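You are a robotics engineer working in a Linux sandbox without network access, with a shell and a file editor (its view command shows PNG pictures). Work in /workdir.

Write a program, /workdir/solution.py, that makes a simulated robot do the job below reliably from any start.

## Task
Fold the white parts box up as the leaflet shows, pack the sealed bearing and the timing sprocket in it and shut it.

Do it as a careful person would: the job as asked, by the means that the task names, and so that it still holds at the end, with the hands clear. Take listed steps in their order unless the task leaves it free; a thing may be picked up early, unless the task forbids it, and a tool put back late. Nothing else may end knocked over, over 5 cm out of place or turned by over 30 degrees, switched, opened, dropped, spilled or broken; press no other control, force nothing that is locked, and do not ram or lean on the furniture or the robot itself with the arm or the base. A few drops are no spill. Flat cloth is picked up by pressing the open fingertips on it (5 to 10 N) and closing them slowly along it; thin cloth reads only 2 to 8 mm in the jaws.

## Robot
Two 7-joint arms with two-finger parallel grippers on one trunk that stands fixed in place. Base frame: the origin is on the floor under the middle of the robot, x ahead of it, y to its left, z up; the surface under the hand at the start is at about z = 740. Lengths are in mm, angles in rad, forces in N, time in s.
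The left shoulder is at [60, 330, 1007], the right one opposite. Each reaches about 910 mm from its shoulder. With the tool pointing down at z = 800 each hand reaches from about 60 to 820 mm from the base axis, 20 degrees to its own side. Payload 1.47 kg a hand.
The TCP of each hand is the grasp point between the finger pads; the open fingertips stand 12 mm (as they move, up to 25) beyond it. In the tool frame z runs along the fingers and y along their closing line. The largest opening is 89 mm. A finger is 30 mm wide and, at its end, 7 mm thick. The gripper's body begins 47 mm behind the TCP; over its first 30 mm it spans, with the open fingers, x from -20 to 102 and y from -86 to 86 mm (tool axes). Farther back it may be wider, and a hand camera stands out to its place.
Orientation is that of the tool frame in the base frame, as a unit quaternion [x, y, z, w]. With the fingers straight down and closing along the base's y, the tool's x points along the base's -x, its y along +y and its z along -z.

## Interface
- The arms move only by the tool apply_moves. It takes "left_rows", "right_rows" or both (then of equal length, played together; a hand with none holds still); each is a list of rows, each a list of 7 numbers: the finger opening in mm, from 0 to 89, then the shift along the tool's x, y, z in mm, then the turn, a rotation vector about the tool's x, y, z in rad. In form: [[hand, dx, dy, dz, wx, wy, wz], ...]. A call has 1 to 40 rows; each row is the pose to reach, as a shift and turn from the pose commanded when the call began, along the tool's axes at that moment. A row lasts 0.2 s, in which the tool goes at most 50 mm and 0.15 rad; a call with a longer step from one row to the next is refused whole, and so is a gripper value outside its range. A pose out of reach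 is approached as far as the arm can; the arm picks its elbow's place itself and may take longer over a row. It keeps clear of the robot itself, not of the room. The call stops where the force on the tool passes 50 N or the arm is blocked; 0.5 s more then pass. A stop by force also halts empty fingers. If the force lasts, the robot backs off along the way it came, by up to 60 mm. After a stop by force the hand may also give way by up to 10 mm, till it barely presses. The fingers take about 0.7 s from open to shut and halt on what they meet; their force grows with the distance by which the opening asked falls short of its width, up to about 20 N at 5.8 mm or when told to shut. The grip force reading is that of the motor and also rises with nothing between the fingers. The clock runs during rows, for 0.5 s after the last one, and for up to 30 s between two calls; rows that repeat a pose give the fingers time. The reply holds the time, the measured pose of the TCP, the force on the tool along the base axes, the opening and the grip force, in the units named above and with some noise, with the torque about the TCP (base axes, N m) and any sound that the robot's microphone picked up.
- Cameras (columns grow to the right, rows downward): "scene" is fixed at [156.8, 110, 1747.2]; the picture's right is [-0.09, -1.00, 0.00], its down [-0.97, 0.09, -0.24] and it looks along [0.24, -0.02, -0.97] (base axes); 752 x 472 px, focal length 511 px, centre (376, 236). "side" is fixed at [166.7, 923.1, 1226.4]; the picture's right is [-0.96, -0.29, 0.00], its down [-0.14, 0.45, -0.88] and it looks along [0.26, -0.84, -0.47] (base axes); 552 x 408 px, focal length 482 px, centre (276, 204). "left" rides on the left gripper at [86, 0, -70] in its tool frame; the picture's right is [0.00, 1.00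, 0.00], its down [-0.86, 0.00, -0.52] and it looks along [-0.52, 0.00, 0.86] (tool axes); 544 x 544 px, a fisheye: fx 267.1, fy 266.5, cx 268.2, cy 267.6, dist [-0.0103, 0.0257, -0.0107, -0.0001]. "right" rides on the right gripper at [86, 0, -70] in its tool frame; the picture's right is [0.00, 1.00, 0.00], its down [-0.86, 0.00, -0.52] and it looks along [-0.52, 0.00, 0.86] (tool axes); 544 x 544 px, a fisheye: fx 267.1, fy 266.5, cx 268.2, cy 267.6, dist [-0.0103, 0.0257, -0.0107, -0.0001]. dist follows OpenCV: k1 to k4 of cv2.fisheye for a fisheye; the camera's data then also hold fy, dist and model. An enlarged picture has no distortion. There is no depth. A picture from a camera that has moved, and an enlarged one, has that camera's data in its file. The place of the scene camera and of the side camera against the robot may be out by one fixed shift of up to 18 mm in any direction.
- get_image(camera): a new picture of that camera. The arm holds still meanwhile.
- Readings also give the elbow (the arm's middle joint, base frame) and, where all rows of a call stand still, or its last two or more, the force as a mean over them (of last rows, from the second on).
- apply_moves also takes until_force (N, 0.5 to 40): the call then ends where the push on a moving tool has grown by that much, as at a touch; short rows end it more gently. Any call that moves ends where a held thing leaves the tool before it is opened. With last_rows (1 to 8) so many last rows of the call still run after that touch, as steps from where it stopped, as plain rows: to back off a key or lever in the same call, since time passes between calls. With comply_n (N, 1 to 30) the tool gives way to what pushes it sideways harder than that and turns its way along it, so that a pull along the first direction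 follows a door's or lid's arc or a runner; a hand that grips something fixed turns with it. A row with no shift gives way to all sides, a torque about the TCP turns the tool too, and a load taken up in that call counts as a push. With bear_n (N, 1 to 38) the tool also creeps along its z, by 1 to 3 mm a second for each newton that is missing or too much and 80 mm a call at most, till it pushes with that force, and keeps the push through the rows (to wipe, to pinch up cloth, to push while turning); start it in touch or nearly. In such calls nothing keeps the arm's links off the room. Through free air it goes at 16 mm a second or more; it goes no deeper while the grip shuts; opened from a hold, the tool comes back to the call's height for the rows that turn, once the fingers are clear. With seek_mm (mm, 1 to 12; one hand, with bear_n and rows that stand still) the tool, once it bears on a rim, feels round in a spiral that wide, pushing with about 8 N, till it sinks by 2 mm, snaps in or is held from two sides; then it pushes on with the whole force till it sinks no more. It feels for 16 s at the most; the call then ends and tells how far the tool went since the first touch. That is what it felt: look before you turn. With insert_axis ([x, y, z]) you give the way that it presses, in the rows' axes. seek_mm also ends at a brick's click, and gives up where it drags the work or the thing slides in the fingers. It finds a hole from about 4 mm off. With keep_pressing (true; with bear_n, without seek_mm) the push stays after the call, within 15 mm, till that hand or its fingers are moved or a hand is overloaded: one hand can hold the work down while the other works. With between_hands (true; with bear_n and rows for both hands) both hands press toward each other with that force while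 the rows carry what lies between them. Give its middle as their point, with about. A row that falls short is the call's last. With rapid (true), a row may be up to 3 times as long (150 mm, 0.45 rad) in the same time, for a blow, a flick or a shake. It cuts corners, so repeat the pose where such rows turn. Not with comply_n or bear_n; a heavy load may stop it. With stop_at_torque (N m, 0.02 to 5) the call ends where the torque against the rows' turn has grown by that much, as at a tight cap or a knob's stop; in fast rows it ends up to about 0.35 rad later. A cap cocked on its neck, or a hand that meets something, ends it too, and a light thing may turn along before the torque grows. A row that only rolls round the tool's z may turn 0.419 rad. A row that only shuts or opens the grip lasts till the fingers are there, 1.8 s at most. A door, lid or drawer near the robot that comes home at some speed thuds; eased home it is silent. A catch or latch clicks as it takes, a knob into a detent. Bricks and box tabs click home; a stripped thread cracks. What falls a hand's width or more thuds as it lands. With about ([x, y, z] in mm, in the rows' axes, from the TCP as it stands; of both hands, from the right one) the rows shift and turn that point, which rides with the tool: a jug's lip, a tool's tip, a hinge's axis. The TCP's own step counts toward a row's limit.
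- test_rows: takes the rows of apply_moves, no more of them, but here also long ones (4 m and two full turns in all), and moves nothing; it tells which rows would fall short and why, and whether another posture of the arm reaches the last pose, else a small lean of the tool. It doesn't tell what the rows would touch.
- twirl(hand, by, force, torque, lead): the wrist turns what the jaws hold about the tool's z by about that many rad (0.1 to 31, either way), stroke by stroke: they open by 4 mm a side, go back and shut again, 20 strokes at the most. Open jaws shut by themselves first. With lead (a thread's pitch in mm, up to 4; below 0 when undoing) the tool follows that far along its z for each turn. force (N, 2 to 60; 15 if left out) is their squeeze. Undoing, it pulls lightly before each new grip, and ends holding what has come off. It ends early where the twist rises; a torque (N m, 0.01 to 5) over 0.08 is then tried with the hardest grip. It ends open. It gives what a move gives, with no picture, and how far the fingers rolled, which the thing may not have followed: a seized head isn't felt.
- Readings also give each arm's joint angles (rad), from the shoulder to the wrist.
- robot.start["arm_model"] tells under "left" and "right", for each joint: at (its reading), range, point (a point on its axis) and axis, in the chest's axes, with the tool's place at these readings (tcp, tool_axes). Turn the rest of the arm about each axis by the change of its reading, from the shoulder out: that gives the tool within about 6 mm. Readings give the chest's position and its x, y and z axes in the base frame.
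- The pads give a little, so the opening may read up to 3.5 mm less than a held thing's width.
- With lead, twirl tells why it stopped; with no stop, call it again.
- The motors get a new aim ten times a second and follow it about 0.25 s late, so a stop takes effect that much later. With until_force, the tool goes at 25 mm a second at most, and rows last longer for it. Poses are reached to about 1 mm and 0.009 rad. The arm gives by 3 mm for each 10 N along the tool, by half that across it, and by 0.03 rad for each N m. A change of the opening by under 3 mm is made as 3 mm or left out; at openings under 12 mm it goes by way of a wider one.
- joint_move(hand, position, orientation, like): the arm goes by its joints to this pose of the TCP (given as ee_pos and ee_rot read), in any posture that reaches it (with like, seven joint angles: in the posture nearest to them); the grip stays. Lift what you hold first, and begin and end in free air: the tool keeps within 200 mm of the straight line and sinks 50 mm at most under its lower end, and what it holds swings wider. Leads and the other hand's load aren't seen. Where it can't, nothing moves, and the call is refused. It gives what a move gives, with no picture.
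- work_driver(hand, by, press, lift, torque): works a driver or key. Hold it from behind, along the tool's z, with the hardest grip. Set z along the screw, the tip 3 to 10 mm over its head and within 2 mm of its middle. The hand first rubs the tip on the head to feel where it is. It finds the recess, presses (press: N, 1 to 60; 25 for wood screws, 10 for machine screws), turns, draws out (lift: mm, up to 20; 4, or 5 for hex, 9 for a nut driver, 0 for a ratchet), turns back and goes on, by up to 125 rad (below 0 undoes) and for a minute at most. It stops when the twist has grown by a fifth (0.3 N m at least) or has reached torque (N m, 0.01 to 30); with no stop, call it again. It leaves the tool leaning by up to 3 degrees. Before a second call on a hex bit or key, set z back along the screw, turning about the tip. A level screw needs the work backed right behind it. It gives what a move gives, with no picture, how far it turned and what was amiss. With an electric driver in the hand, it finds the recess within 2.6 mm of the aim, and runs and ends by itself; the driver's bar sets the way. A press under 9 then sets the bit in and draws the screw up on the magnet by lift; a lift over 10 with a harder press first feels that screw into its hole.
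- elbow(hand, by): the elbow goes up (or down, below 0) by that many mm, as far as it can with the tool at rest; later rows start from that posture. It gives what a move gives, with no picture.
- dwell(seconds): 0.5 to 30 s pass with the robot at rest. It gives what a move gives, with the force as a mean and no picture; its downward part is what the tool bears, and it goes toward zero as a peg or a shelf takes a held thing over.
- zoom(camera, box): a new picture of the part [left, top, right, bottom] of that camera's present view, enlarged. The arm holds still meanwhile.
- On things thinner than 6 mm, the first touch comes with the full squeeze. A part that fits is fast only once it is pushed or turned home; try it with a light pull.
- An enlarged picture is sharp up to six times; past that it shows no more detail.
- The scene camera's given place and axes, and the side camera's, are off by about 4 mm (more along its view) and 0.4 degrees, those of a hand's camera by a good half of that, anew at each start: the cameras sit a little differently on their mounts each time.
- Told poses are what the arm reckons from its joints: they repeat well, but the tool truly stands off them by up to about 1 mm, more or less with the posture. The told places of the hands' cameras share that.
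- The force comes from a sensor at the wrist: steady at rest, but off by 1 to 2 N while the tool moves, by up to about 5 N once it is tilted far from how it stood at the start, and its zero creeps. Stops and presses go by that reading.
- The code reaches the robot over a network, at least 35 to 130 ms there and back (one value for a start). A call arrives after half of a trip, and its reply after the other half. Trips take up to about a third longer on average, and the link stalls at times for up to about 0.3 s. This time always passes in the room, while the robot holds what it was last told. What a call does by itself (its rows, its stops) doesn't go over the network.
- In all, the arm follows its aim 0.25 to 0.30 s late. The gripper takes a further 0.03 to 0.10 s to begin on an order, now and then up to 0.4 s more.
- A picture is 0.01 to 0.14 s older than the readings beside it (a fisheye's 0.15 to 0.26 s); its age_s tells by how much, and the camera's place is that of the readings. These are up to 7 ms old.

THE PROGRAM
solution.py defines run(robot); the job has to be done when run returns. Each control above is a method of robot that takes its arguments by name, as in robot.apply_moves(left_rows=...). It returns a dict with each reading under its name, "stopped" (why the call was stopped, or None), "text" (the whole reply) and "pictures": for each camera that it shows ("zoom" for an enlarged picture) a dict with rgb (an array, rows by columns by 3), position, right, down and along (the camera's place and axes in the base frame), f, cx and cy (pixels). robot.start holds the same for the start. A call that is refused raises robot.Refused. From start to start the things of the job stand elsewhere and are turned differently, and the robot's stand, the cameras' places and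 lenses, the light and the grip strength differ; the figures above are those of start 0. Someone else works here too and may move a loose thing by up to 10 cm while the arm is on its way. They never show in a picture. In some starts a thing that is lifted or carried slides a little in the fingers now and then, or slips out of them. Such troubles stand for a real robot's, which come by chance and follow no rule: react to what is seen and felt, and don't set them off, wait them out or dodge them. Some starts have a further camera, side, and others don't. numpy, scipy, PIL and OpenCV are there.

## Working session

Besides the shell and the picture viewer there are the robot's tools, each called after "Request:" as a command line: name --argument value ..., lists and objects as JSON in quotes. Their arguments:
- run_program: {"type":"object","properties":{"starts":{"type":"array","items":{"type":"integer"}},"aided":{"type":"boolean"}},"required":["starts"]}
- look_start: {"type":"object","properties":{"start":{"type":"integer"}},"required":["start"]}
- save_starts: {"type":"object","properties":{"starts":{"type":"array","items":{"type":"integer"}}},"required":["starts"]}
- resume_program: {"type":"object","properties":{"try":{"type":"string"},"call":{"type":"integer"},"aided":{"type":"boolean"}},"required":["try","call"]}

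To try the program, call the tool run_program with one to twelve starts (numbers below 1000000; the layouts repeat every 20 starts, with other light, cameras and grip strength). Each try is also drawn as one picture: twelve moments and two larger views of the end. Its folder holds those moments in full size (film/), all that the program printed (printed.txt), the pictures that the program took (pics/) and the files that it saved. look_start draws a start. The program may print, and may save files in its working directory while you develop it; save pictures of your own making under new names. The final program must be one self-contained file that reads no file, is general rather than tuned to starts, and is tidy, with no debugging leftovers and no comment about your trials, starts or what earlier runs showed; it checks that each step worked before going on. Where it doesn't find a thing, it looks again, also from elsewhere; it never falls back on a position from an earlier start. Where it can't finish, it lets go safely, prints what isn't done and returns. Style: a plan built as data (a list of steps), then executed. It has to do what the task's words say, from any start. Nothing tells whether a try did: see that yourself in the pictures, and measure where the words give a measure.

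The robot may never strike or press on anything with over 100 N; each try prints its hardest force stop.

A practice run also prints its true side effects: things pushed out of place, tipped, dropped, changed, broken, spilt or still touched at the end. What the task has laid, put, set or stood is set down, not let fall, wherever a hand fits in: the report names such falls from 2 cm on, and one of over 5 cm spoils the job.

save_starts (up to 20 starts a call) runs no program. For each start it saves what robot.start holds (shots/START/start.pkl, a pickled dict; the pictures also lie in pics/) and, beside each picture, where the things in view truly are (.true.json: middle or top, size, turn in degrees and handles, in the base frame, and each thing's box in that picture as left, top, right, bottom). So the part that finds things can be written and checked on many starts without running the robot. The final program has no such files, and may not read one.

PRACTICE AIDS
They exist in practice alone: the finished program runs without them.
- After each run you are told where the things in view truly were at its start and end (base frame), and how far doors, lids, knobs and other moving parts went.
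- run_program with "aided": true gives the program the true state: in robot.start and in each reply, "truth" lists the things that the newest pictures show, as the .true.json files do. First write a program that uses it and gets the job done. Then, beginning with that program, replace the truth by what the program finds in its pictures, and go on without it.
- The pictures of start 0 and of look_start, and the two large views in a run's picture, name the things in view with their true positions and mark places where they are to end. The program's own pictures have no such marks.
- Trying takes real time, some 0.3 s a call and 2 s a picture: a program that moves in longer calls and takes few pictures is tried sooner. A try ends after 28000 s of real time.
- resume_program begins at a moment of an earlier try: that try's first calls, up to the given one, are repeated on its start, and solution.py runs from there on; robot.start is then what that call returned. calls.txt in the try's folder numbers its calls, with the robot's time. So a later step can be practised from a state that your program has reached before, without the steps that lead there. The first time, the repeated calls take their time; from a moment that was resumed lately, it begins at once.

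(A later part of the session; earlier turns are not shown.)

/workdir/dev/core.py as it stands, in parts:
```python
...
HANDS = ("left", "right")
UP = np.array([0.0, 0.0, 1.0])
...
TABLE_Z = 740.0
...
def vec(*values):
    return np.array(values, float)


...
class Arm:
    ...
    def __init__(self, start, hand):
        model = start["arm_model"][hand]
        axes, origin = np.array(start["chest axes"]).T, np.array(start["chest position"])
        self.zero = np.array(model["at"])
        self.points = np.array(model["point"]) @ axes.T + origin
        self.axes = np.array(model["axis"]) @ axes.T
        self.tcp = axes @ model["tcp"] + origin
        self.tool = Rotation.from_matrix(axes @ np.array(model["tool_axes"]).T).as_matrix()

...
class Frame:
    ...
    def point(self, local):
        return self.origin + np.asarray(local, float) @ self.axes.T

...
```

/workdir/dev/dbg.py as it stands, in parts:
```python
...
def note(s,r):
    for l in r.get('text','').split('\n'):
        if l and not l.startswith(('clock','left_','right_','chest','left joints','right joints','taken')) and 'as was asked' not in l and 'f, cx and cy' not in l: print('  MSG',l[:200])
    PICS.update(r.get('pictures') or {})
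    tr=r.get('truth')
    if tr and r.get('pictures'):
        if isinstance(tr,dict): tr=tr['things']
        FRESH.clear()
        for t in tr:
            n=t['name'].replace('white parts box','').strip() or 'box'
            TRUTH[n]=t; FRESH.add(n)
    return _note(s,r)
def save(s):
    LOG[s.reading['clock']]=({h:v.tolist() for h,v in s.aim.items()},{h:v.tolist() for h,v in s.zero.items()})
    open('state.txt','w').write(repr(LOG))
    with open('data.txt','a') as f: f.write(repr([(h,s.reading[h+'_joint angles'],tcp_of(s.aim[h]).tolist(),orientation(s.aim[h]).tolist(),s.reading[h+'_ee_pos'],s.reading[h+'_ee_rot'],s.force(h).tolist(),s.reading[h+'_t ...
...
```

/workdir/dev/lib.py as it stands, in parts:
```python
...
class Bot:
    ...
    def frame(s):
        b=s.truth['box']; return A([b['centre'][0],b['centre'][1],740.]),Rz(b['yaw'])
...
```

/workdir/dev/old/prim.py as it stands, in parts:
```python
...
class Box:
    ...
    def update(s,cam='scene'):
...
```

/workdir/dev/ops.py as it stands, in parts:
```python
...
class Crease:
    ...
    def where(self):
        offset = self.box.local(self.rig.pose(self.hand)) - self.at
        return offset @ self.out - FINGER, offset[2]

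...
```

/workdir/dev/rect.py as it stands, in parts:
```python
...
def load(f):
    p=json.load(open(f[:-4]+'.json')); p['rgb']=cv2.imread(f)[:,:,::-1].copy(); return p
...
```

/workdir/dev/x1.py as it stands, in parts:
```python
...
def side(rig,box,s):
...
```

View /workdir/v/m.png

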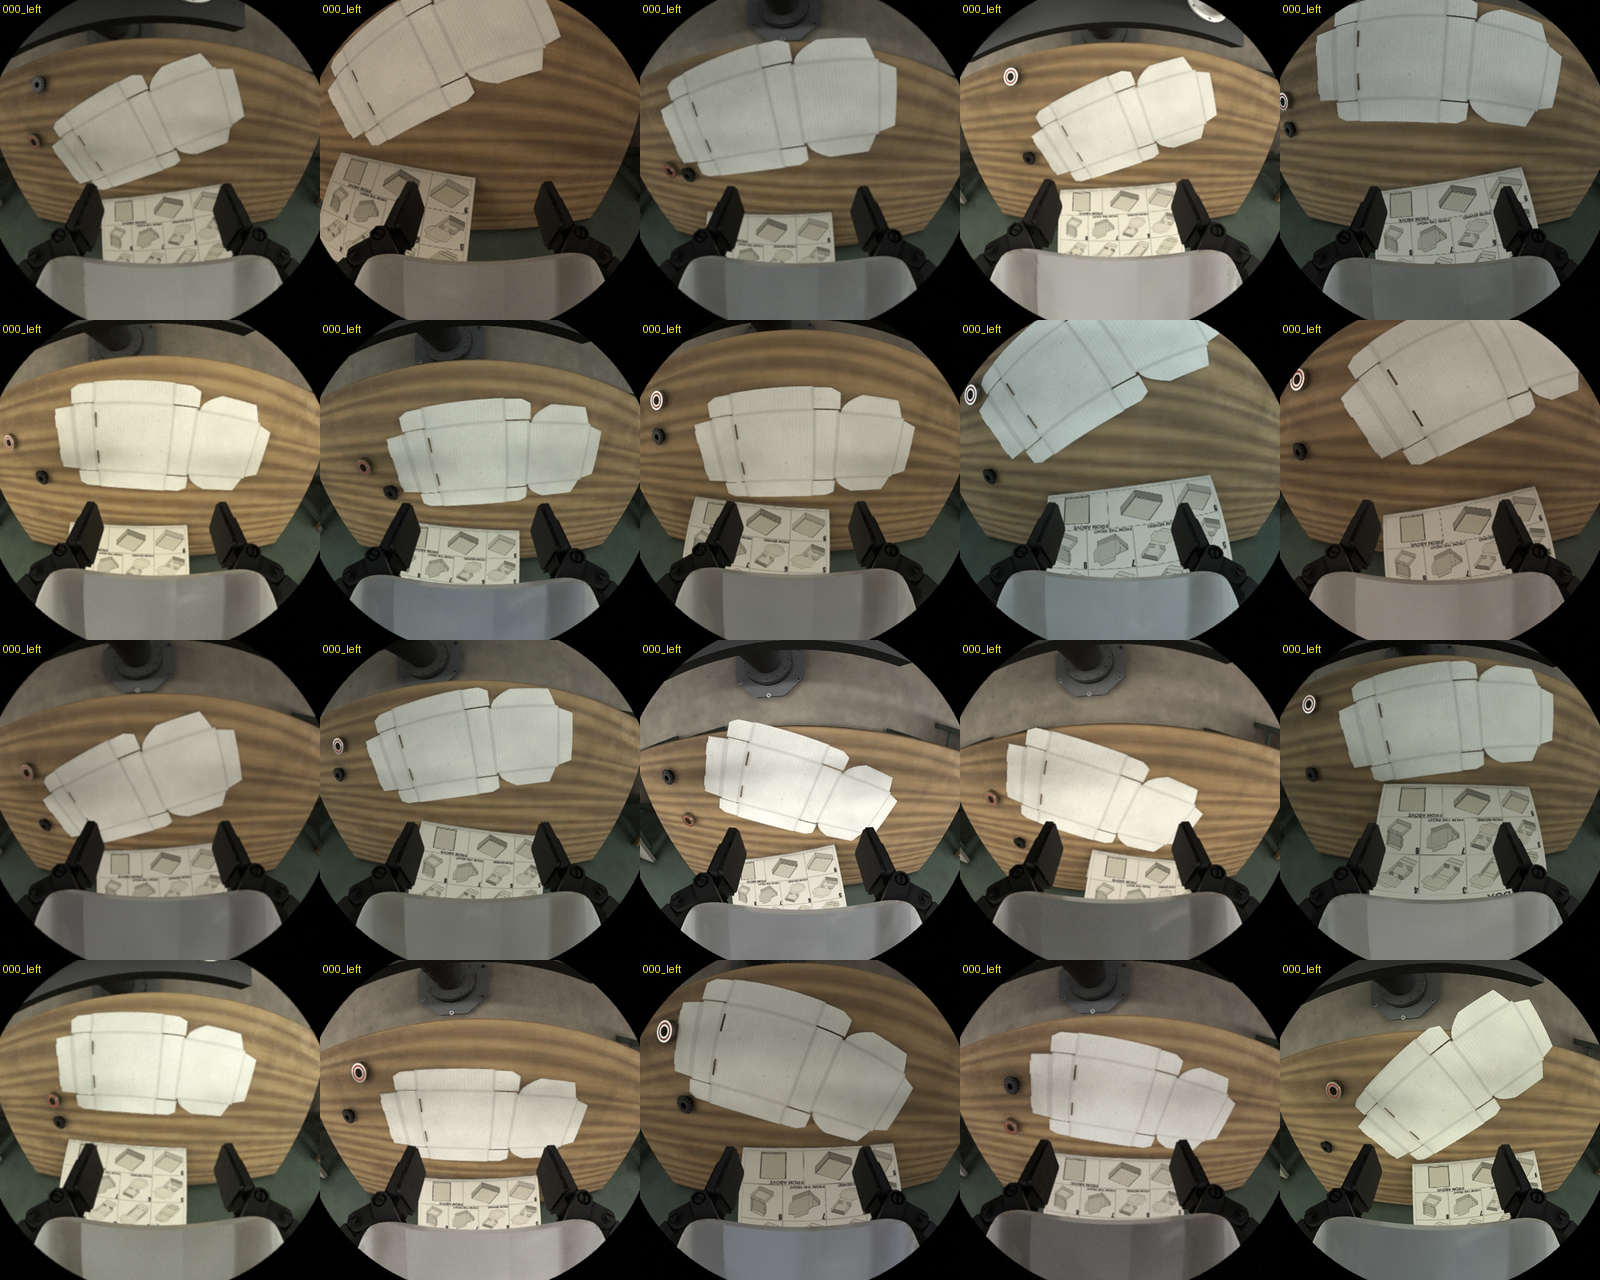

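```bash
cd /workdir/dev; cat > vlib.py <<'EOF'
import json,glob,pickle,sys
import numpy as np, cv2
from PIL import Image
np.set_printoptions(precision=2,suppress=True,linewidth=200)
def src(*fs):
    g={}
    exec(''.join(open('/workdir/dev/'+f).read() for f in fs),g); return g
def start(i): return pickle.load(open(f'/workdir/shots/{i}/start.pkl','rb'))
def truth(i):
    T={}
    for f in glob.glob(f'/workdir/shots/{i}/pics/*.true.json'):
        d=json.load(open(f)); d=d['things'] if isinstance(d,dict) else d
        for t in d: T[t['name'].replace('white parts box','').strip() or 'box']=t
    return T
def project(pic,P):
    d=P-np.array(pic['position']); x=d@pic['right']; y=d@pic['down']; z=d@pic['along']
    r=np.hypot(x,y); t=np.arctan2(r,z); k=pic['dist']
    td=t*(1+k[0]*t**2+k[1]*t**4+k[2]*t**6+k[3]*t**8)/np.maximum(r,1e-9)
    return np.stack([pic['f']*x*td+pic['cx'],pic['fy']*y*td+pic['cy']],-1)
EOF
python3 - <<'EOF'
from vlib import *
s=start(3); print({k:v for k,v in s['pictures']['left'].items() if k!='rgb'}); print(truth(3)['left side'])
for i in range(20):
    p=start(i)['pictures']['left']; T=truth(i); b=T['box']; a=np.radians(b['yaw']); R=np.array([[np.cos(a),-np.sin(a),0],[np.sin(a),np.cos(a),0],[0,0,1]])
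    im=p['rgb'].astype(float)
    def col(pts):
        u=project(p,np.array(pts,float)@R.T+[*b['centre'][:2],743]).round().astype(int); ok=(u>=0).all(1)&(u[:,0]<544)&(u[:,1]<305)&(np.hypot(*(u-270).T)<300); return im[u[ok,1],u[ok,0]]
    c=np.median(col([(x,y,0) for x in range(-70,70,10) for y in range(-70,300,10)]),0)
    w=col([(x,y,0) for x in range(-60,150,4) for y in list(range(380,440,4))+list(range(-260,-215,4))])/c
    top=im[:305].reshape(-1,3); top=top[top[:,2]>=np.percentile(top[:,2],96)].mean(0)
    print(i,'card',c,'top',top/c,'wood',np.median(w,0),'b/r',np.percentile(w[:,2]/(w[:,0]+.01),[10,50,90]),'r',np.percentile(w[:,0],[5,95]))
EOF
```

```text
{'position': array([ 295.7,   86.7, 1151.1]), 'right': array([ 0.,  1., -0.]), 'down': array([ 0.86, -0.  ,  0.52]), 'along': array([ 0.52, -0.  , -0.86]), 'f': 267.1, 'cx': 268.2, 'cy': 267.6, 'fy': 266.5, 'dist': array([-0.01,  0.03, -0.01, -0.  ]), 'model': 'fisheye', 'age_s': 0.21}
{'name': 'white parts box left side', 'centre': [366.0, -11.0, 741.0], 'moves': 'turns', 'axis': [-0.37, 0.93, 0.0], 'pivot': [390.0, -1.0, 741.0], 'now': 0.0, 'shut_open': [90.0, 0.0], 'box': [149, 129, 264, 205]}
0 card [165. 161. 146.] top [1.04 1.05 1.05] wood [0.6  0.51 0.39] b/r [0.61 0.63 0.65] r [0.5  0.71]
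1 card [169. 158. 139.] top [1.04 1.03 1.04] wood [0.6  0.5  0.39] b/r [0.6  0.63 0.69] r [0.47 0.72]
2 card [163. 165. 154.] top [1.06 1.05 1.05] wood [0.61 0.51 0.4 ] b/r [0.62 0.64 0.67] r [0.3  0.72]
3 card [234. 230. 210.] top [1.04 1.04 1.04] wood [0.62 0.52 0.4 ] b/r [0.62 0.65 0.67] r [0.18 0.73]
4 card [151. 157. 150.] top [1.07 1.07 1.07] wood [0.57 0.48 0.38] b/r [0.63 0.65 0.68] r [0.46 0.69]
5 card [229. 223. 197.] top [1.06 1.07 1.08] wood [0.6  0.5  0.39] b/r [0.61 0.63 0.65] r [0.49 0.71]
6 card [181. 184. 170.] top [1.06 1.07 1.07] wood [0.56 0.48 0.37] b/r [0.62 0.64 0.68] r [0.16 0.71]
7 card [180. 177. 160.] top [1.06 1.05 1.06] wood [0.59 0.49 0.38] b/r [0.61 0.63 0.65] r [0.48 0.69]
8 card [164. 176. 171.] top [1.13 1.13 1.14] wood [0.61 0.51 0.4 ] b/r [0.63 0.65 0.67] r [0.49 0.8 ]
9 card [169. 161. 146.] top [1.05 1.05 1.06] wood [0.55 0.45 0.34] b/r [0.58 0.61 0.64] r [0.44 0.65]
10 card [177. 172. 157.] top [1.07 1.08 1.08] wood [0.62 0.52 0.41] b/r [0.63 0.64 0.66] r [0.51 0.74]
11 card [182. 185. 172.] top [1.05 1.05 1.06] wood [0.59 0.5  0.39] b/r [0.62 0.64 0.67] r [0.49 0.73]
12 card [237. 235. 224.] top [1.06 1.06 1.05] wood [0.56 0.47 0.38] b/r [0.63 0.65 0.68] r [0.42 0.72]
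13 card [241. 236. 218.] top [1.02 1.02 1.02] wood [0.51 0.42 0.34] b/r [0.61 0.65 0.68] r [0.32 0.62]
14 card [164. 170. 158.] top [1.05 1.04 1.05] wood [0.56 0.48 0.38] b/r [0.62 0.65 0.67] r [0.41 0.71]
15 card [237.  238.  217.5] top [1.04 1.04 1.05] wood [0.58 0.49 0.38] b/r [0.62 0.64 0.67] r [0.37 0.7 ]
16 card [216. 211. 196.] top [1.05 1.05 1.05] wood [0.62 0.52 0.4 ] b/r [0.61 0.64 0.66] r [0.51 0.72]
17 card [151. 149. 138.] top [1.12 1.12 1.11] wood [0.6  0.5  0.38] b/r [0.61 0.63 0.69] r [0.43 1.14]
18 card [194. 190. 180.] top [1.07 1.08 1.09] wood [0.6  0.49 0.38] b/r [0.6  0.63 0.65] r [0.25 0.74]
19 card [206.  208.  185.5] top [1.07 1.07 1.07] wood [0.51 0.49 0.46] b/r [0.67 0.89 0.91] r [0.36 0.71]
```

```bash
cd /workdir/dev; cat > model.py <<'EOF'


# ---------------------------------------------------------------- the blank

CARD = 3.0


def paired(name, parent, hinge, out, outline):
    """The panel on the robot's side of the box and its mirror image on the far side."""
    return {f"{where} {name}": (parent.format(where), vec(*hinge) * (side, 1), vec(*out) * (side, 1),
                                np.array(outline) * (side, 1)) for where, side in SIDES.items()}


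def centred(parent, hinge, out, half):
    """A panel on the box's middle line, from the half of its outline with x > 0."""
    return parent, vec(0, hinge), vec(0, out), np.array(half + [(-x, y) for x, y in half[::-1]])


SIDES = {"near": -1, "far": 1}
EAR = [(90.5, 88.3), (136.5, 88.3), (136.5, 128.3), (126.5, 148.3), (90.5, 148.3)]

# Panel: its parent, a point of its hinge, the way from the hinge into it, its flat outline.
PANELS = {
    "floor": centred(None, 0, 1, [(86.5, -91.5), (86.5, 91.5)]),
    **paired("side", "floor", (86.5, 0), (1, 0), [(86.5, -88.3), (138, -88.3), (138, 88.3), (86.5, 88.3)]),
    **paired("front ear", "{} side", (0, -88.3), (0, -1), [(x, -y) for x, y in EAR]),
    **paired("back ear", "{} side", (0, 88.3), (0, 1), EAR),
    "front wall": centred("floor", -91.5, -1, [(88.5, -91.5), (88.5, -142.6)]),
    "wall top": centred("front wall", -142.6, -1, [(88.5, -142.6), (88.5, -149.5)]),
    "inner wall": centred("wall top", -149.5, -1, [(84, -149.5), (81.5, -199.3)]),
    "back wall": centred("floor", 91.5, 1, [(87.5, 91.5), (87.5, 142.6)]),
    "lid": centred("back wall", 142.6, 1, [(82, 142.6), (82, 316)]),
    **paired("wing", "lid", (82, 0), (1, 0), [(82, 151), (110, 172), (125.5, 199), (125.5, 295.5), (82, 313)]),
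    "flap": centred("lid", 316, 1, [(78, 316), (66, 360)]),
}
EOF
python3 - <<'EOF'
from vlib import *
G=src('core.py','model.py')
import glob
# rectified average of start pictures, aligned by ECC on the blue channel
k=2; xs=np.arange(-160,160,1/k); ys=np.arange(-220,380,1/k)
X,Y=np.meshgrid(xs,ys,indexing='ij'); L=np.stack([X,Y,X*0+3],-1)
from scipy.optimize import least_squares
acc=[];ref=None
for i in (6,2,5,7,11,12,15,16,18,17,13):
    p=start(i)['pictures']['left']; b=truth(i)['box']; F=G['Frame'](*b['centre'][:2],b['yaw'])
    u=project(p,F.point(L)).astype(np.float32)
    im=cv2.remap(p['rgb'],u[...,0],u[...,1],cv2.INTER_CUBIC).astype(np.float32); im/=np.median(im[200:400,300:800].reshape(-1,3),0)
    g=np.clip(im[...,2],.4,.9)
    if ref is None:
        m=np.zeros(g.shape,np.uint8)
        for n,(_,_,_,o) in G['PANELS'].items(): cv2.fillPoly(m,[np.round((o[:,::-1]+[220,160])*k*8).astype(np.int32)],255,cv2.LINE_AA,3)
        ref=cv2.GaussianBlur(m.astype(np.float32)/255*.5+.4,(0,0),2)
    W=np.eye(3,dtype=np.float32)[:2]; cc,W=cv2.findTransformECC(ref,g,W,cv2.MOTION_EUCLIDEAN,(3,100,1e-6),None,5)
    acc.append(cv2.warpAffine(im,W,im.shape[1::-1],flags=cv2.INTER_LINEAR+cv2.WARP_INVERSE_MAP))
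a=np.clip(np.median(acc,0)*220,0,255).astype(np.uint8); a=cv2.resize(a,None,fx=1.5,fy=1.5,interpolation=cv2.INTER_CUBIC)
for n,(_,_,_,o) in G['PANELS'].items(): cv2.polylines(a,[np.round(((o[:,::-1]+[220,160])*k*1.5+.25)*8).astype(np.int32)],True,(255,0,0),1,cv2.LINE_AA,3)
Image.fromarray(a).save('/workdir/v/m.png')
EOF
```

```text
(no output)
```

View /workdir/v/m.png

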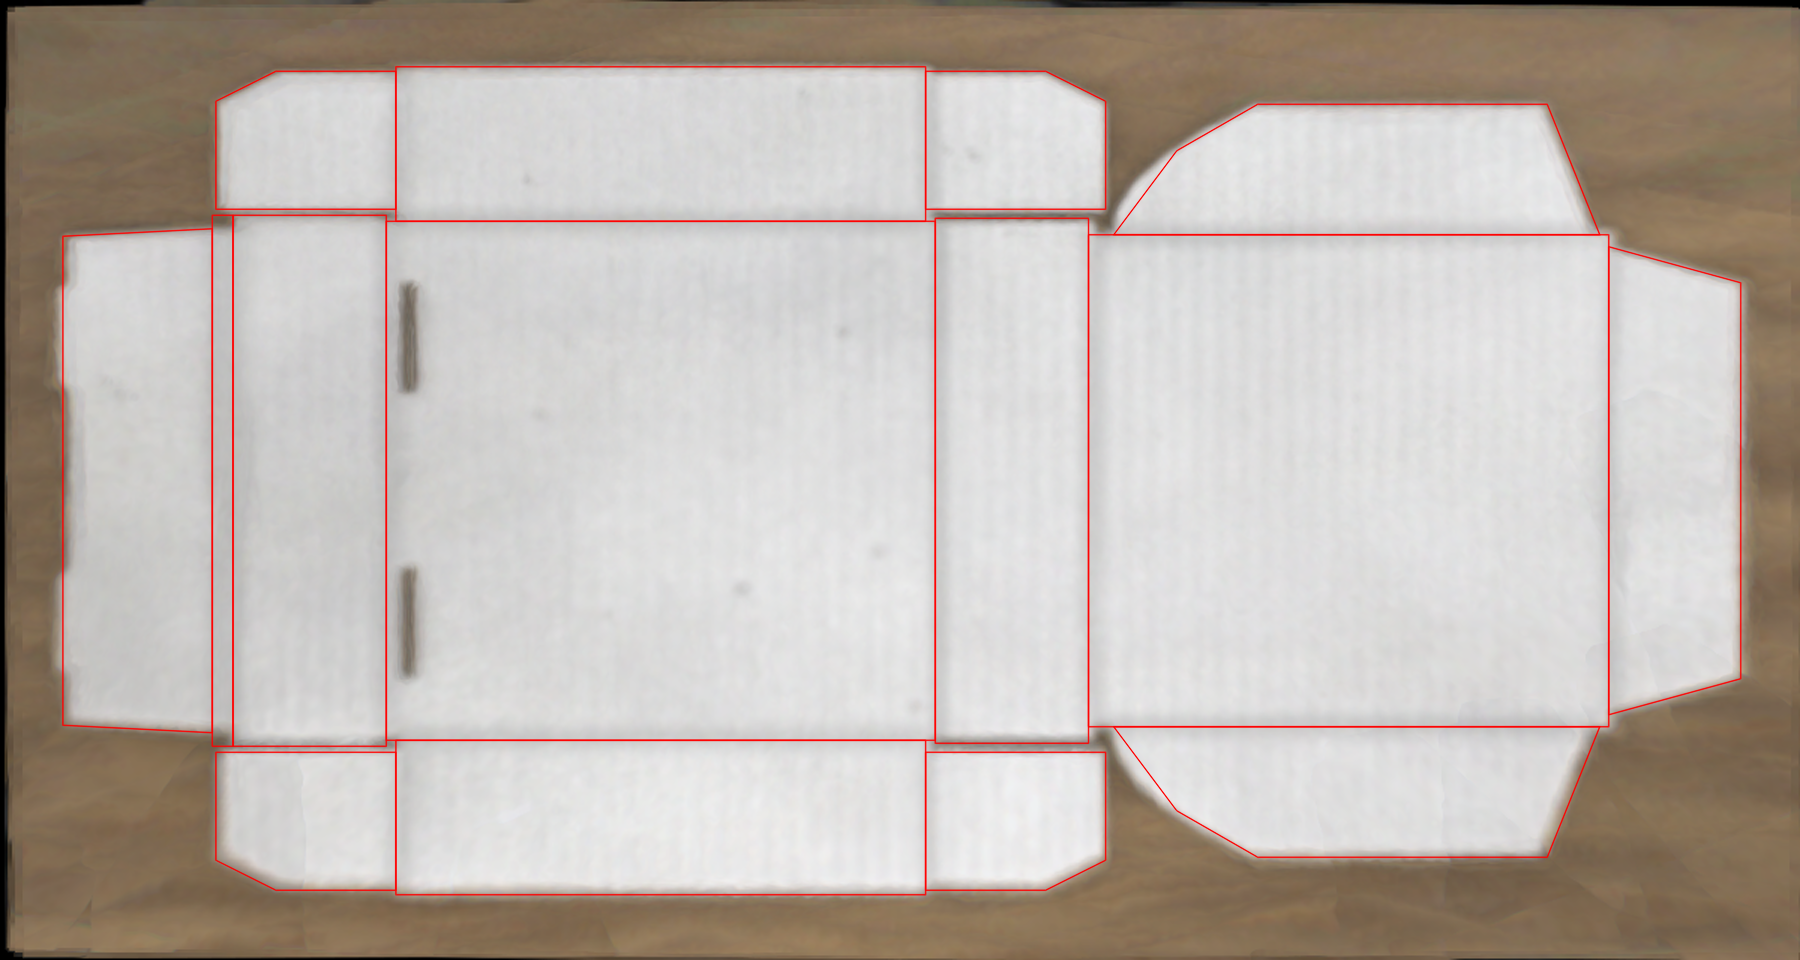

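```bash
cd /workdir/dev; python3 - <<'EOF'
s=open('model.py').read()
s=s.replace("[(82, 151), (110, 172), (125.5, 199), (125.5, 295.5), (82, 313)]","WING")
s=s.replace("\n# Panel: its","WING = [(82, 150), (97, 157), (111, 171), (125.5, 200), (125.5, 294), (82, 311.5)]\n\n# Panel: its")
s=s.replace("[(88.5, -142.6), (88.5, -149.5)]","[(84.5, -142.6), (84.5, -149.5)]").replace("(81.5, -199.3)","(81.5, -200)")
s=s.replace("[(82, 142.6), (82, 316)]","[(83, 142.6), (83, 316)]")
s+='''
NAMES = list(PANELS)


def is_fold(name, a, b):
    """Whether this edge of the panel is a crease rather than a cut."""
    lines = [(hinge, out) for other, (parent, hinge, out, _) in PANELS.items() if parent and name in (parent, other)]
    return any(abs((a - hinge) @ out) < 1.5 and abs((b - hinge) @ out) < 1.5 for hinge, out in lines)


class Slab:
    """One flat panel as a solid: its bounding planes, and points along its edges."""

    def __init__(self, name):
        outline = PANELS[name][3]
        normals, offsets, white, points, tangents = [UP, -UP], [CARD, 0.0], [True, True], [], []
        for a, b in zip(outline, np.roll(outline, -1, axis=0)):
            length = np.linalg.norm(b - a)
            tangent = np.r_[b - a, 0] / length
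            normal = np.cross(tangent, UP)
            normal *= np.sign(normal[:2] @ (a - outline.mean(0)))
            normals.append(normal)
            offsets.append(normal[:2] @ a)
            white.append(is_fold(name, a, b))
            for far in np.arange(length % 6 / 2 + 3, length, 6):
                points += [np.r_[a, height] + far * tangent for height in (0, CARD)]
                tangents += [tangent] * 2
        self.normals, self.offsets, self.white = np.array(normals), np.array(offsets), np.array(white)
        self.points, self.tangents = np.array(points), np.array(tangents)


SLABS = [Slab(name) for name in NAMES]
OWNER = np.concatenate([[index] * len(slab.points) for index, slab in enumerate(SLABS)])


class Box(Frame):
    """Where the blank lies and how far each of its panels is folded, in degrees."""

    def __init__(self, x, y, yaw, folds=None):
        super().__init__(x, y, yaw)
        self.folds = {name: 0.0 for name in NAMES[1:]} | (folds or {})

    def numbers(self):
        return vec(*self.origin[:2], self.yaw, *self.folds.values())

    @staticmethod
    def of(numbers):
        return Box(*numbers[:3], dict(zip(NAMES[1:], numbers[3:])))

    def folded(self, folds):
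        return Box(*self.origin[:2], self.yaw, self.folds | folds)

    def placings(self):
        """Each panel's turn and shift from the flat drawing to the base frame."""
        placed = {NAMES[0]: (self.axes, self.origin)}
        for name, angle in self.folds.items():
            parent, hinge, out, _ = PANELS[name]
            turn, shift = placed[parent]
            fold = cv2.Rodrigues(np.radians(angle) * vec(out[1], -out[0], 0))[0]
            pivot = vec(*hinge, CARD / 2)
            placed[name] = turn @ fold, shift + turn @ (pivot - fold @ pivot)
        return list(placed.values())

    def edges(self):
        """Points along all edges, and the edges' directions there."""
        placed = list(zip(SLABS, self.placings()))
        return (np.vstack([slab.points @ turn.T + shift for slab, (turn, shift) in placed]),
                np.vstack([slab.tangents @ turn.T for slab, (turn, _) in placed]))

    def cast(self, eye, targets):
        """Where the rays from the eye first meet the card (1 at the target), and if it is white there."""
        depth, white = np.full(len(targets), np.inf), np.zeros(len(targets), bool)
        for slab, (turn, shift) in zip(SLABS, self.placings()):
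            normals = slab.normals @ turn.T
            slope = (targets - eye) @ normals.T + 1e-12
            cross = (slab.offsets - normals @ (eye - shift)) / slope
            entries = np.where(slope < 0, cross, -np.inf)
            entry = entries.max(1)
            hit = (entry < np.where(slope > 0, cross, np.inf).min(1)) & (entry < depth)
            depth[hit], white[hit] = entry[hit], slab.white[entries[hit].argmax(1)]
        return depth, white
'''
open('model.py','w').write(s)
EOF
cat > eyes.py <<'EOF'


# ---------------------------------------------------------------- pictures

WOOD_BLUE = 0.64    # blue over red of the bench, with the card taken as white
GRIPPER_ROW = 300   # the gripper's own fingers show below this row of a hand's picture


class View:
    """A picture from a hand's fisheye camera; `mount` holds that camera's shift and turn."""

    def __init__(self, hand, picture, mount):
        self.hand, self.picture, self.mount = hand, picture, mount
        self.axes = np.array([picture[name] for name in ("right", "down", "along")])
        rgb = cv2.GaussianBlur(np.asarray(picture["rgb"], np.float32), (0, 0), 0.6)
        pixels = rgb[:GRIPPER_ROW].reshape(-1, 3)
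        self.colours = rgb / pixels[pixels[:, 2] >= np.percentile(pixels[:, 2], 96)].mean(0)
        self.whiteness = (self.colours[..., 2] - WOOD_BLUE * self.colours[..., 0]) / (1 - WOOD_BLUE)

    def eye(self):
        return self.picture["position"] + self.mount[:3] @ self.axes

    def project(self, points):
        picture = self.picture
        ray = (points - self.eye()) @ (cv2.Rodrigues(np.radians(self.mount[3:]))[0] @ self.axes).T
        off = np.maximum(np.hypot(ray[..., 0], ray[..., 1]), 1e-9)
        angle = np.arctan2(off, ray[..., 2])
        bent = angle * np.polyval([*picture["dist"][::-1], 1], angle ** 2)
        return ray[..., :2] * (bent / off)[..., None] * (picture["f"], picture["fy"]) + (picture["cx"], picture["cy"])

    def shows(self, pixels):
        u, v = pixels[..., 0], pixels[..., 1]
        middle = np.hypot(u - self.picture["cx"], v - self.picture["cy"])
        return (u > 3) & (u < self.colours.shape[1] - 4) & (v > 3) & (v < GRIPPER_ROW) & (middle < 295)

    @staticmethod
    def read(image, pixels):
        return cv2.remap(image, pixels.astype(np.float32), None, cv2.INTER_LINEAR, borderMode=cv2.BORDER_REPLICATE)

    def outline(self, box):
        """The edge points at which white card should end here: their numbers, pixels and outward normals."""
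        points, tangents = box.edges()
        pixels, eye = self.project(points), self.eye()
        index = np.flatnonzero(self.shows(pixels))
        points, pixels = points[index], pixels[index]
        aside = np.cross(points - eye, tangents[index])
        aside /= np.linalg.norm(aside, axis=1)[:, None]
        depth, white = (np.reshape(each, (3, -1)) for each in
                        box.cast(eye, np.vstack([points, points - 1.2 * aside, points + 1.2 * aside])))
        keep = (depth[0] > 0.997) & (white[1] != white[2])
        along = self.project(points + tangents[index]) - pixels
        normals = along[:, ::-1] * (1, -1) / np.linalg.norm(along, axis=1)[:, None]
        normals *= (np.sign(np.sum(normals * (self.project(points + aside) - pixels), 1)) * (2 * white[1] - 1))[:, None]
        return index[keep], pixels[keep], normals[keep]

    def drops(self, pixels, normals, offsets):
        """How much the whiteness falls across each edge point, at these offsets along its normal."""
        if not len(pixels):
            return np.zeros((0, len(offsets)))
        places = pixels[:, None] + normals[:, None] * offsets[:, None]
        ahead, beside = 1.1 * normals[:, None], normals[:, None, ::-1] * (1, -1)
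        inside, outside = (np.mean([self.read(self.whiteness, places + side * ahead + step * beside)
                                    for step in (-1.3, 0, 1.3)], 0) for side in (-1, 1))
        return (inside - outside) / (np.maximum(np.maximum(inside, outside), 0) + 0.25)

    def match(self, box, span):
        """Pair the outline with the nearest strong edges of the picture, `span` pixels off at most."""
        index, pixels, normals = self.outline(box)
        offsets = np.arange(-span, span + 0.1, 0.25)
        drops = self.drops(pixels, normals, offsets)
        best = (drops * (1 - 0.4 * (offsets / span) ** 2)).argmax(1)
        keep = drops[np.arange(len(best)), best] > 0.18
        return index[keep], (pixels + normals * offsets[best][:, None])[keep], normals[keep]


def refine(views, box, spans=(6, 4, 2.5, 2), calibrate=False):
    """Fit the box's place and folds to the edges, or else its place and the cameras' mounts."""
    mounts = list({view.hand: view.mount for view in views}.values()) if calibrate else []
    free = 3 if calibrate else len(NAMES) + 2
    guess = np.r_[box.numbers()[:free], np.zeros(6 * len(mounts))]
    slack = np.r_[[100.0] * 3, [8.0] * (free - 3), np.tile([2.0] * 3 + [0.3] * 3, len(mounts))]
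    numbers = np.concatenate([box.numbers()[:free], *mounts])

    def placed(numbers):
        for mount, values in zip(mounts, numbers[free:].reshape(-1, 6)):
            mount[:] = values
        return Box.of(np.r_[numbers[:free], box.numbers()[free:]])

    def misses(numbers):
        points = placed(numbers).edges()[0]
        return np.concatenate([np.sum((view.project(points[index]) - pixels) * normals, 1)
                               for view, (index, pixels, normals) in zip(views, matches)])

    for span in spans:
        matches = [view.match(placed(numbers), span) for view in views]
        miss = misses(numbers)
        jacobian = np.column_stack([misses(numbers + step) - miss for step in np.eye(len(numbers)) / 100]) * 100
        step = np.zeros(len(numbers))
        for width in (span, span / 2, span / 4, span / 4):
            weighted = jacobian.T / (1 + ((miss + jacobian @ step) / width) ** 2)
            step = np.linalg.solve(weighted @ jacobian + np.diag(slack ** -2),
                                   (guess - numbers) / slack ** 2 - weighted @ miss)
        numbers = numbers + step
    return placed(numbers)


def evidence(views, box):
    """For every edge point that should show: the panel it belongs to and how clearly it does show."""
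    owners, drops = [], []
    for view in views:
        index, pixels, normals = view.outline(box)
        owners.append(OWNER[index])
        drops.append(view.drops(pixels, normals, vec(-0.8, 0, 0.8)).max(1))
    return np.concatenate(owners), np.concatenate(drops)


def agreement(views, box):
    """The share of the box's outline that the pictures bear out."""
    drops = evidence(views, box)[1]
    return np.sum(drops > 0.18) / max(len(drops), 100)


def bench_grid(middle, half, step, z):
    x, y = (np.arange(-size, size + 1, step) + centre for centre, size in zip(middle, half))
    return np.stack(np.meshgrid(x, y, [z], indexing="ij"), -1)[:, :, 0]


def from_above(view, grid):
    """The picture's colours on a level grid, and where it shows that grid."""
    pixels = view.project(grid)
    return view.read(view.colours, pixels), view.shows(pixels)


def is_card(colours):
    return (colours[..., 2] > 0.82 * colours[..., 0]) & (colours[..., 2] > 0.45)


def search(views, box, reach, turn):
    """Find the box within `reach` mm and `turn` degrees by the shape of its white area."""
    step, half = 4, 400
    middle = box.origin[:2]
    near, wide = (bench_grid(middle, (size, size), step, TABLE_Z + CARD) for size in (half, half + reach))
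    turns, scores = np.arange(-turn, turn + 1, 3), 0
    for view in views:
        colours, shown = from_above(view, wide)
        seen = (np.where(is_card(colours), 1, -1) * shown).astype(np.float32)
        shape = np.isfinite(box.cast(view.eye(), near.reshape(-1, 3))[0]).reshape(near.shape[:2]).astype(np.float32)
        shape = 2 * shape - cv2.dilate(shape, np.ones((11, 11)))
        pivot = (half / step, half / step)
        scores += np.array([cv2.matchTemplate(seen, cv2.warpAffine(
            shape, cv2.getRotationMatrix2D(pivot, float(angle), 1), shape.shape), cv2.TM_CCORR) for angle in turns])
    best, row, column = np.unravel_index(scores.argmax(), scores.shape)
    return Box(*(middle - reach + step * vec(row, column)), box.yaw + turns[best], box.folds)
EOF
python3 - <<'EOF'
from vlib import *
import time
G=src('core.py','model.py','eyes.py'); globals().update(G)
for i in range(20):
    s=start(i); b=truth(i)['box']; t=time.time()
    V=[View(h,s['pictures'][h],np.zeros(6)) for h in HANDS]
    box=search(V,Box(480,60,0),240,60); t1=time.time(); c=box.numbers()[:3]
    box=refine(V,box,(12,8,4,2.5,2),calibrate=True)
    print(i,c-[*b['centre'][:2],b['yaw']],box.numbers()[:3]-[*b['centre'][:2],b['yaw']],round(agreement(V,box),2),V[0].mount,V[1].mount,round(t1-t,1),round(time.time()-t1,1))
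EOF
```

```text
0 [-1. -2.  0.] [-0.89  0.85 -0.2 ] 0.94 [ 1.36  0.26  2.46  0.05 -0.09  0.14] [-1.35  0.15 -3.14  0.08 -0.17 -0.01] 0.5 0.2
1 [-2. -2. -1.] [-4.45 -1.07  0.03] 0.94 [-0.47 -0.3   0.76 -0.15 -0.02  0.01] [ 0.47 -0.45  0.47 -0.07  0.04  0.04] 0.5 0.1
2 [-2.  2.  0.] [-0.09 -1.7   0.18] 0.92 [-0.82 -1.5  -0.81 -0.12  0.09 -0.04] [ 0.82  1.38  1.01  0.06  0.16 -0.02] 0.4 0.2
3 [-2. -3. -1.] [-1.19 -4.76  0.04] 0.88 [0.41 1.57 1.76 0.12 0.21 0.07] [-0.41 -1.3  -2.2  -0.15 -0.14  0.32] 0.5 0.2
4 [2. 3. 1.] [-0.15 -0.09  0.13] 0.98 [ 0.01 -1.46 -0.74 -0.19  0.52 -0.13] [0.   0.16 2.9  0.15 0.21 0.25] 0.5 0.2
5 [-3. -1. -2.] [-1.8  -2.96 -0.25] 0.96 [ 1.11  0.68 -3.12 -0.25  0.11  0.14] [-1.1   0.18  1.69  0.1   0.14 -0.14] 0.4 0.2
6 [ 2. -3.  1.] [-2.67 -5.61  0.15] 0.9 [-0.16 -0.5   1.76 -0.03  0.35  0.16] [ 0.16 -1.47  1.51 -0.26  0.04  0.15] 0.4 0.2
7 [ 2. -5.  2.] [ 0.4 -4.4  0.7] 0.97 [ 1.04  1.47 -3.42 -0.01  0.21 -0.15] [-1.04  0.37  0.4   0.15 -0.21  0.09] 0.4 0.2
8 [2. 2. 0.] [ 0.53 -1.32  0.15] 0.94 [ 0.14  0.19 -2.81 -0.17  0.41  0.16] [-0.13  0.79  1.18 -0.07  0.16 -0.08] 0.4 0.2
9 [ 1. -3. -1.] [-3.56 -2.29  0.44] 0.96 [ 0.69  0.78  0.65  0.13 -0.19  0.  ] [-0.69 -0.94 -0.38 -0.12  0.03  0.08] 0.4 0.2
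10 [-6. -1.  0.] [-3.69 -1.96 -0.17] 0.93 [-0.22 -0.17 -1.    0.06  0.3   0.  ] [ 0.22  0.64  0.2  -0.02  0.04  0.05] 0.4 0.2
11 [-2. -3.  0.] [-2.56 -4.39 -0.31] 0.93 [-0.33  0.46 -1.2   0.01  0.18  0.02] [ 0.33  0.4  -0.24 -0.15  0.04  0.08] 0.5 0.2
12 [-2. -1.  0.] [-0.7   0.09 -0.  ] 0.95 [-0.38 -0.85  0.95 -0.23  0.22  0.08] [ 0.38  1.34 -1.76  0.11 -0.    0.01] 0.5 0.2
13 [-3. -5.  0.] [-1.22 -2.83  0.72] 0.96 [-0.58  0.76  0.69 -0.24 -0.08  0.14] [ 0.58 -1.24  0.1  -0.14 -0.05 -0.04] 0.4 0.2
14 [-2. -1.  1.] [-2.08 -0.77 -0.17] 0.97 [ 0.66 -0.2  -1.07 -0.08 -0.08 -0.04] [-0.66 -0.82  2.74 -0.14  0.06 -0.12] 0.5 0.2
15 [-2. -1. -1.] [-4.27 -3.59 -0.08] 0.88 [-0.72 -0.88  2.6  -0.24  0.36 -0.01] [ 0.71 -3.32  4.32 -0.2  -0.07  0.3 ] 0.5 0.2
16 [-4.  4.  2.] [-3.22 -1.32  0.6 ] 0.98 [-1.05 -1.93  2.63 -0.3   0.27  0.07] [ 1.05 -0.77  1.82 -0.17  0.26  0.22] 0.5 0.2
17 [0. 3. 1.] [-2.25 -3.16 -0.27] 0.97 [-0.25 -1.78  0.4  -0.35  0.23  0.09] [ 0.25 -0.51  3.36 -0.02  0.25 -0.02] 0.4 0.2
18 [-8. -5. -1.] [-5.75 -1.99 -0.43] 0.93 [ 2.49  0.14  0.96  0.12 -0.02 -0.1 ] [-2.49 -0.61 -0.19  0.15 -0.15  0.07] 0.4 0.2
19 [-1.  0. -1.] [-1.19 -4.58 -0.57] 0.91 [-0.7  -2.03  0.15 -0.06  0.29 -0.  ] [ 0.7   0.7   2.07 -0.08  0.38  0.13] 0.5 0.2
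```

```bash
cd /workdir/dev; python3 - <<'EOF'
from vlib import *
G=src('core.py','model.py','eyes.py'); globals().update(G)
rows=[]
for n in ('sealed bearing','timing sprocket'):
    ims=[]
    for i in range(20):
        s=start(i); c=truth(i)[n]['centre']
        v=View('right',s['pictures']['right'],np.zeros(6))
        col,sh=from_above(v,bench_grid(c[:2],(45,45),.6,758))
        ims.append(np.clip(col*220*(.5+.5*sh[...,None]),0,255).astype(np.uint8))
    rows+=[np.hstack(ims[:10]),np.hstack(ims[10:])]
Image.fromarray(np.vstack(rows)).save('/workdir/v/m.png')
EOF
```

```text
(no output)
```

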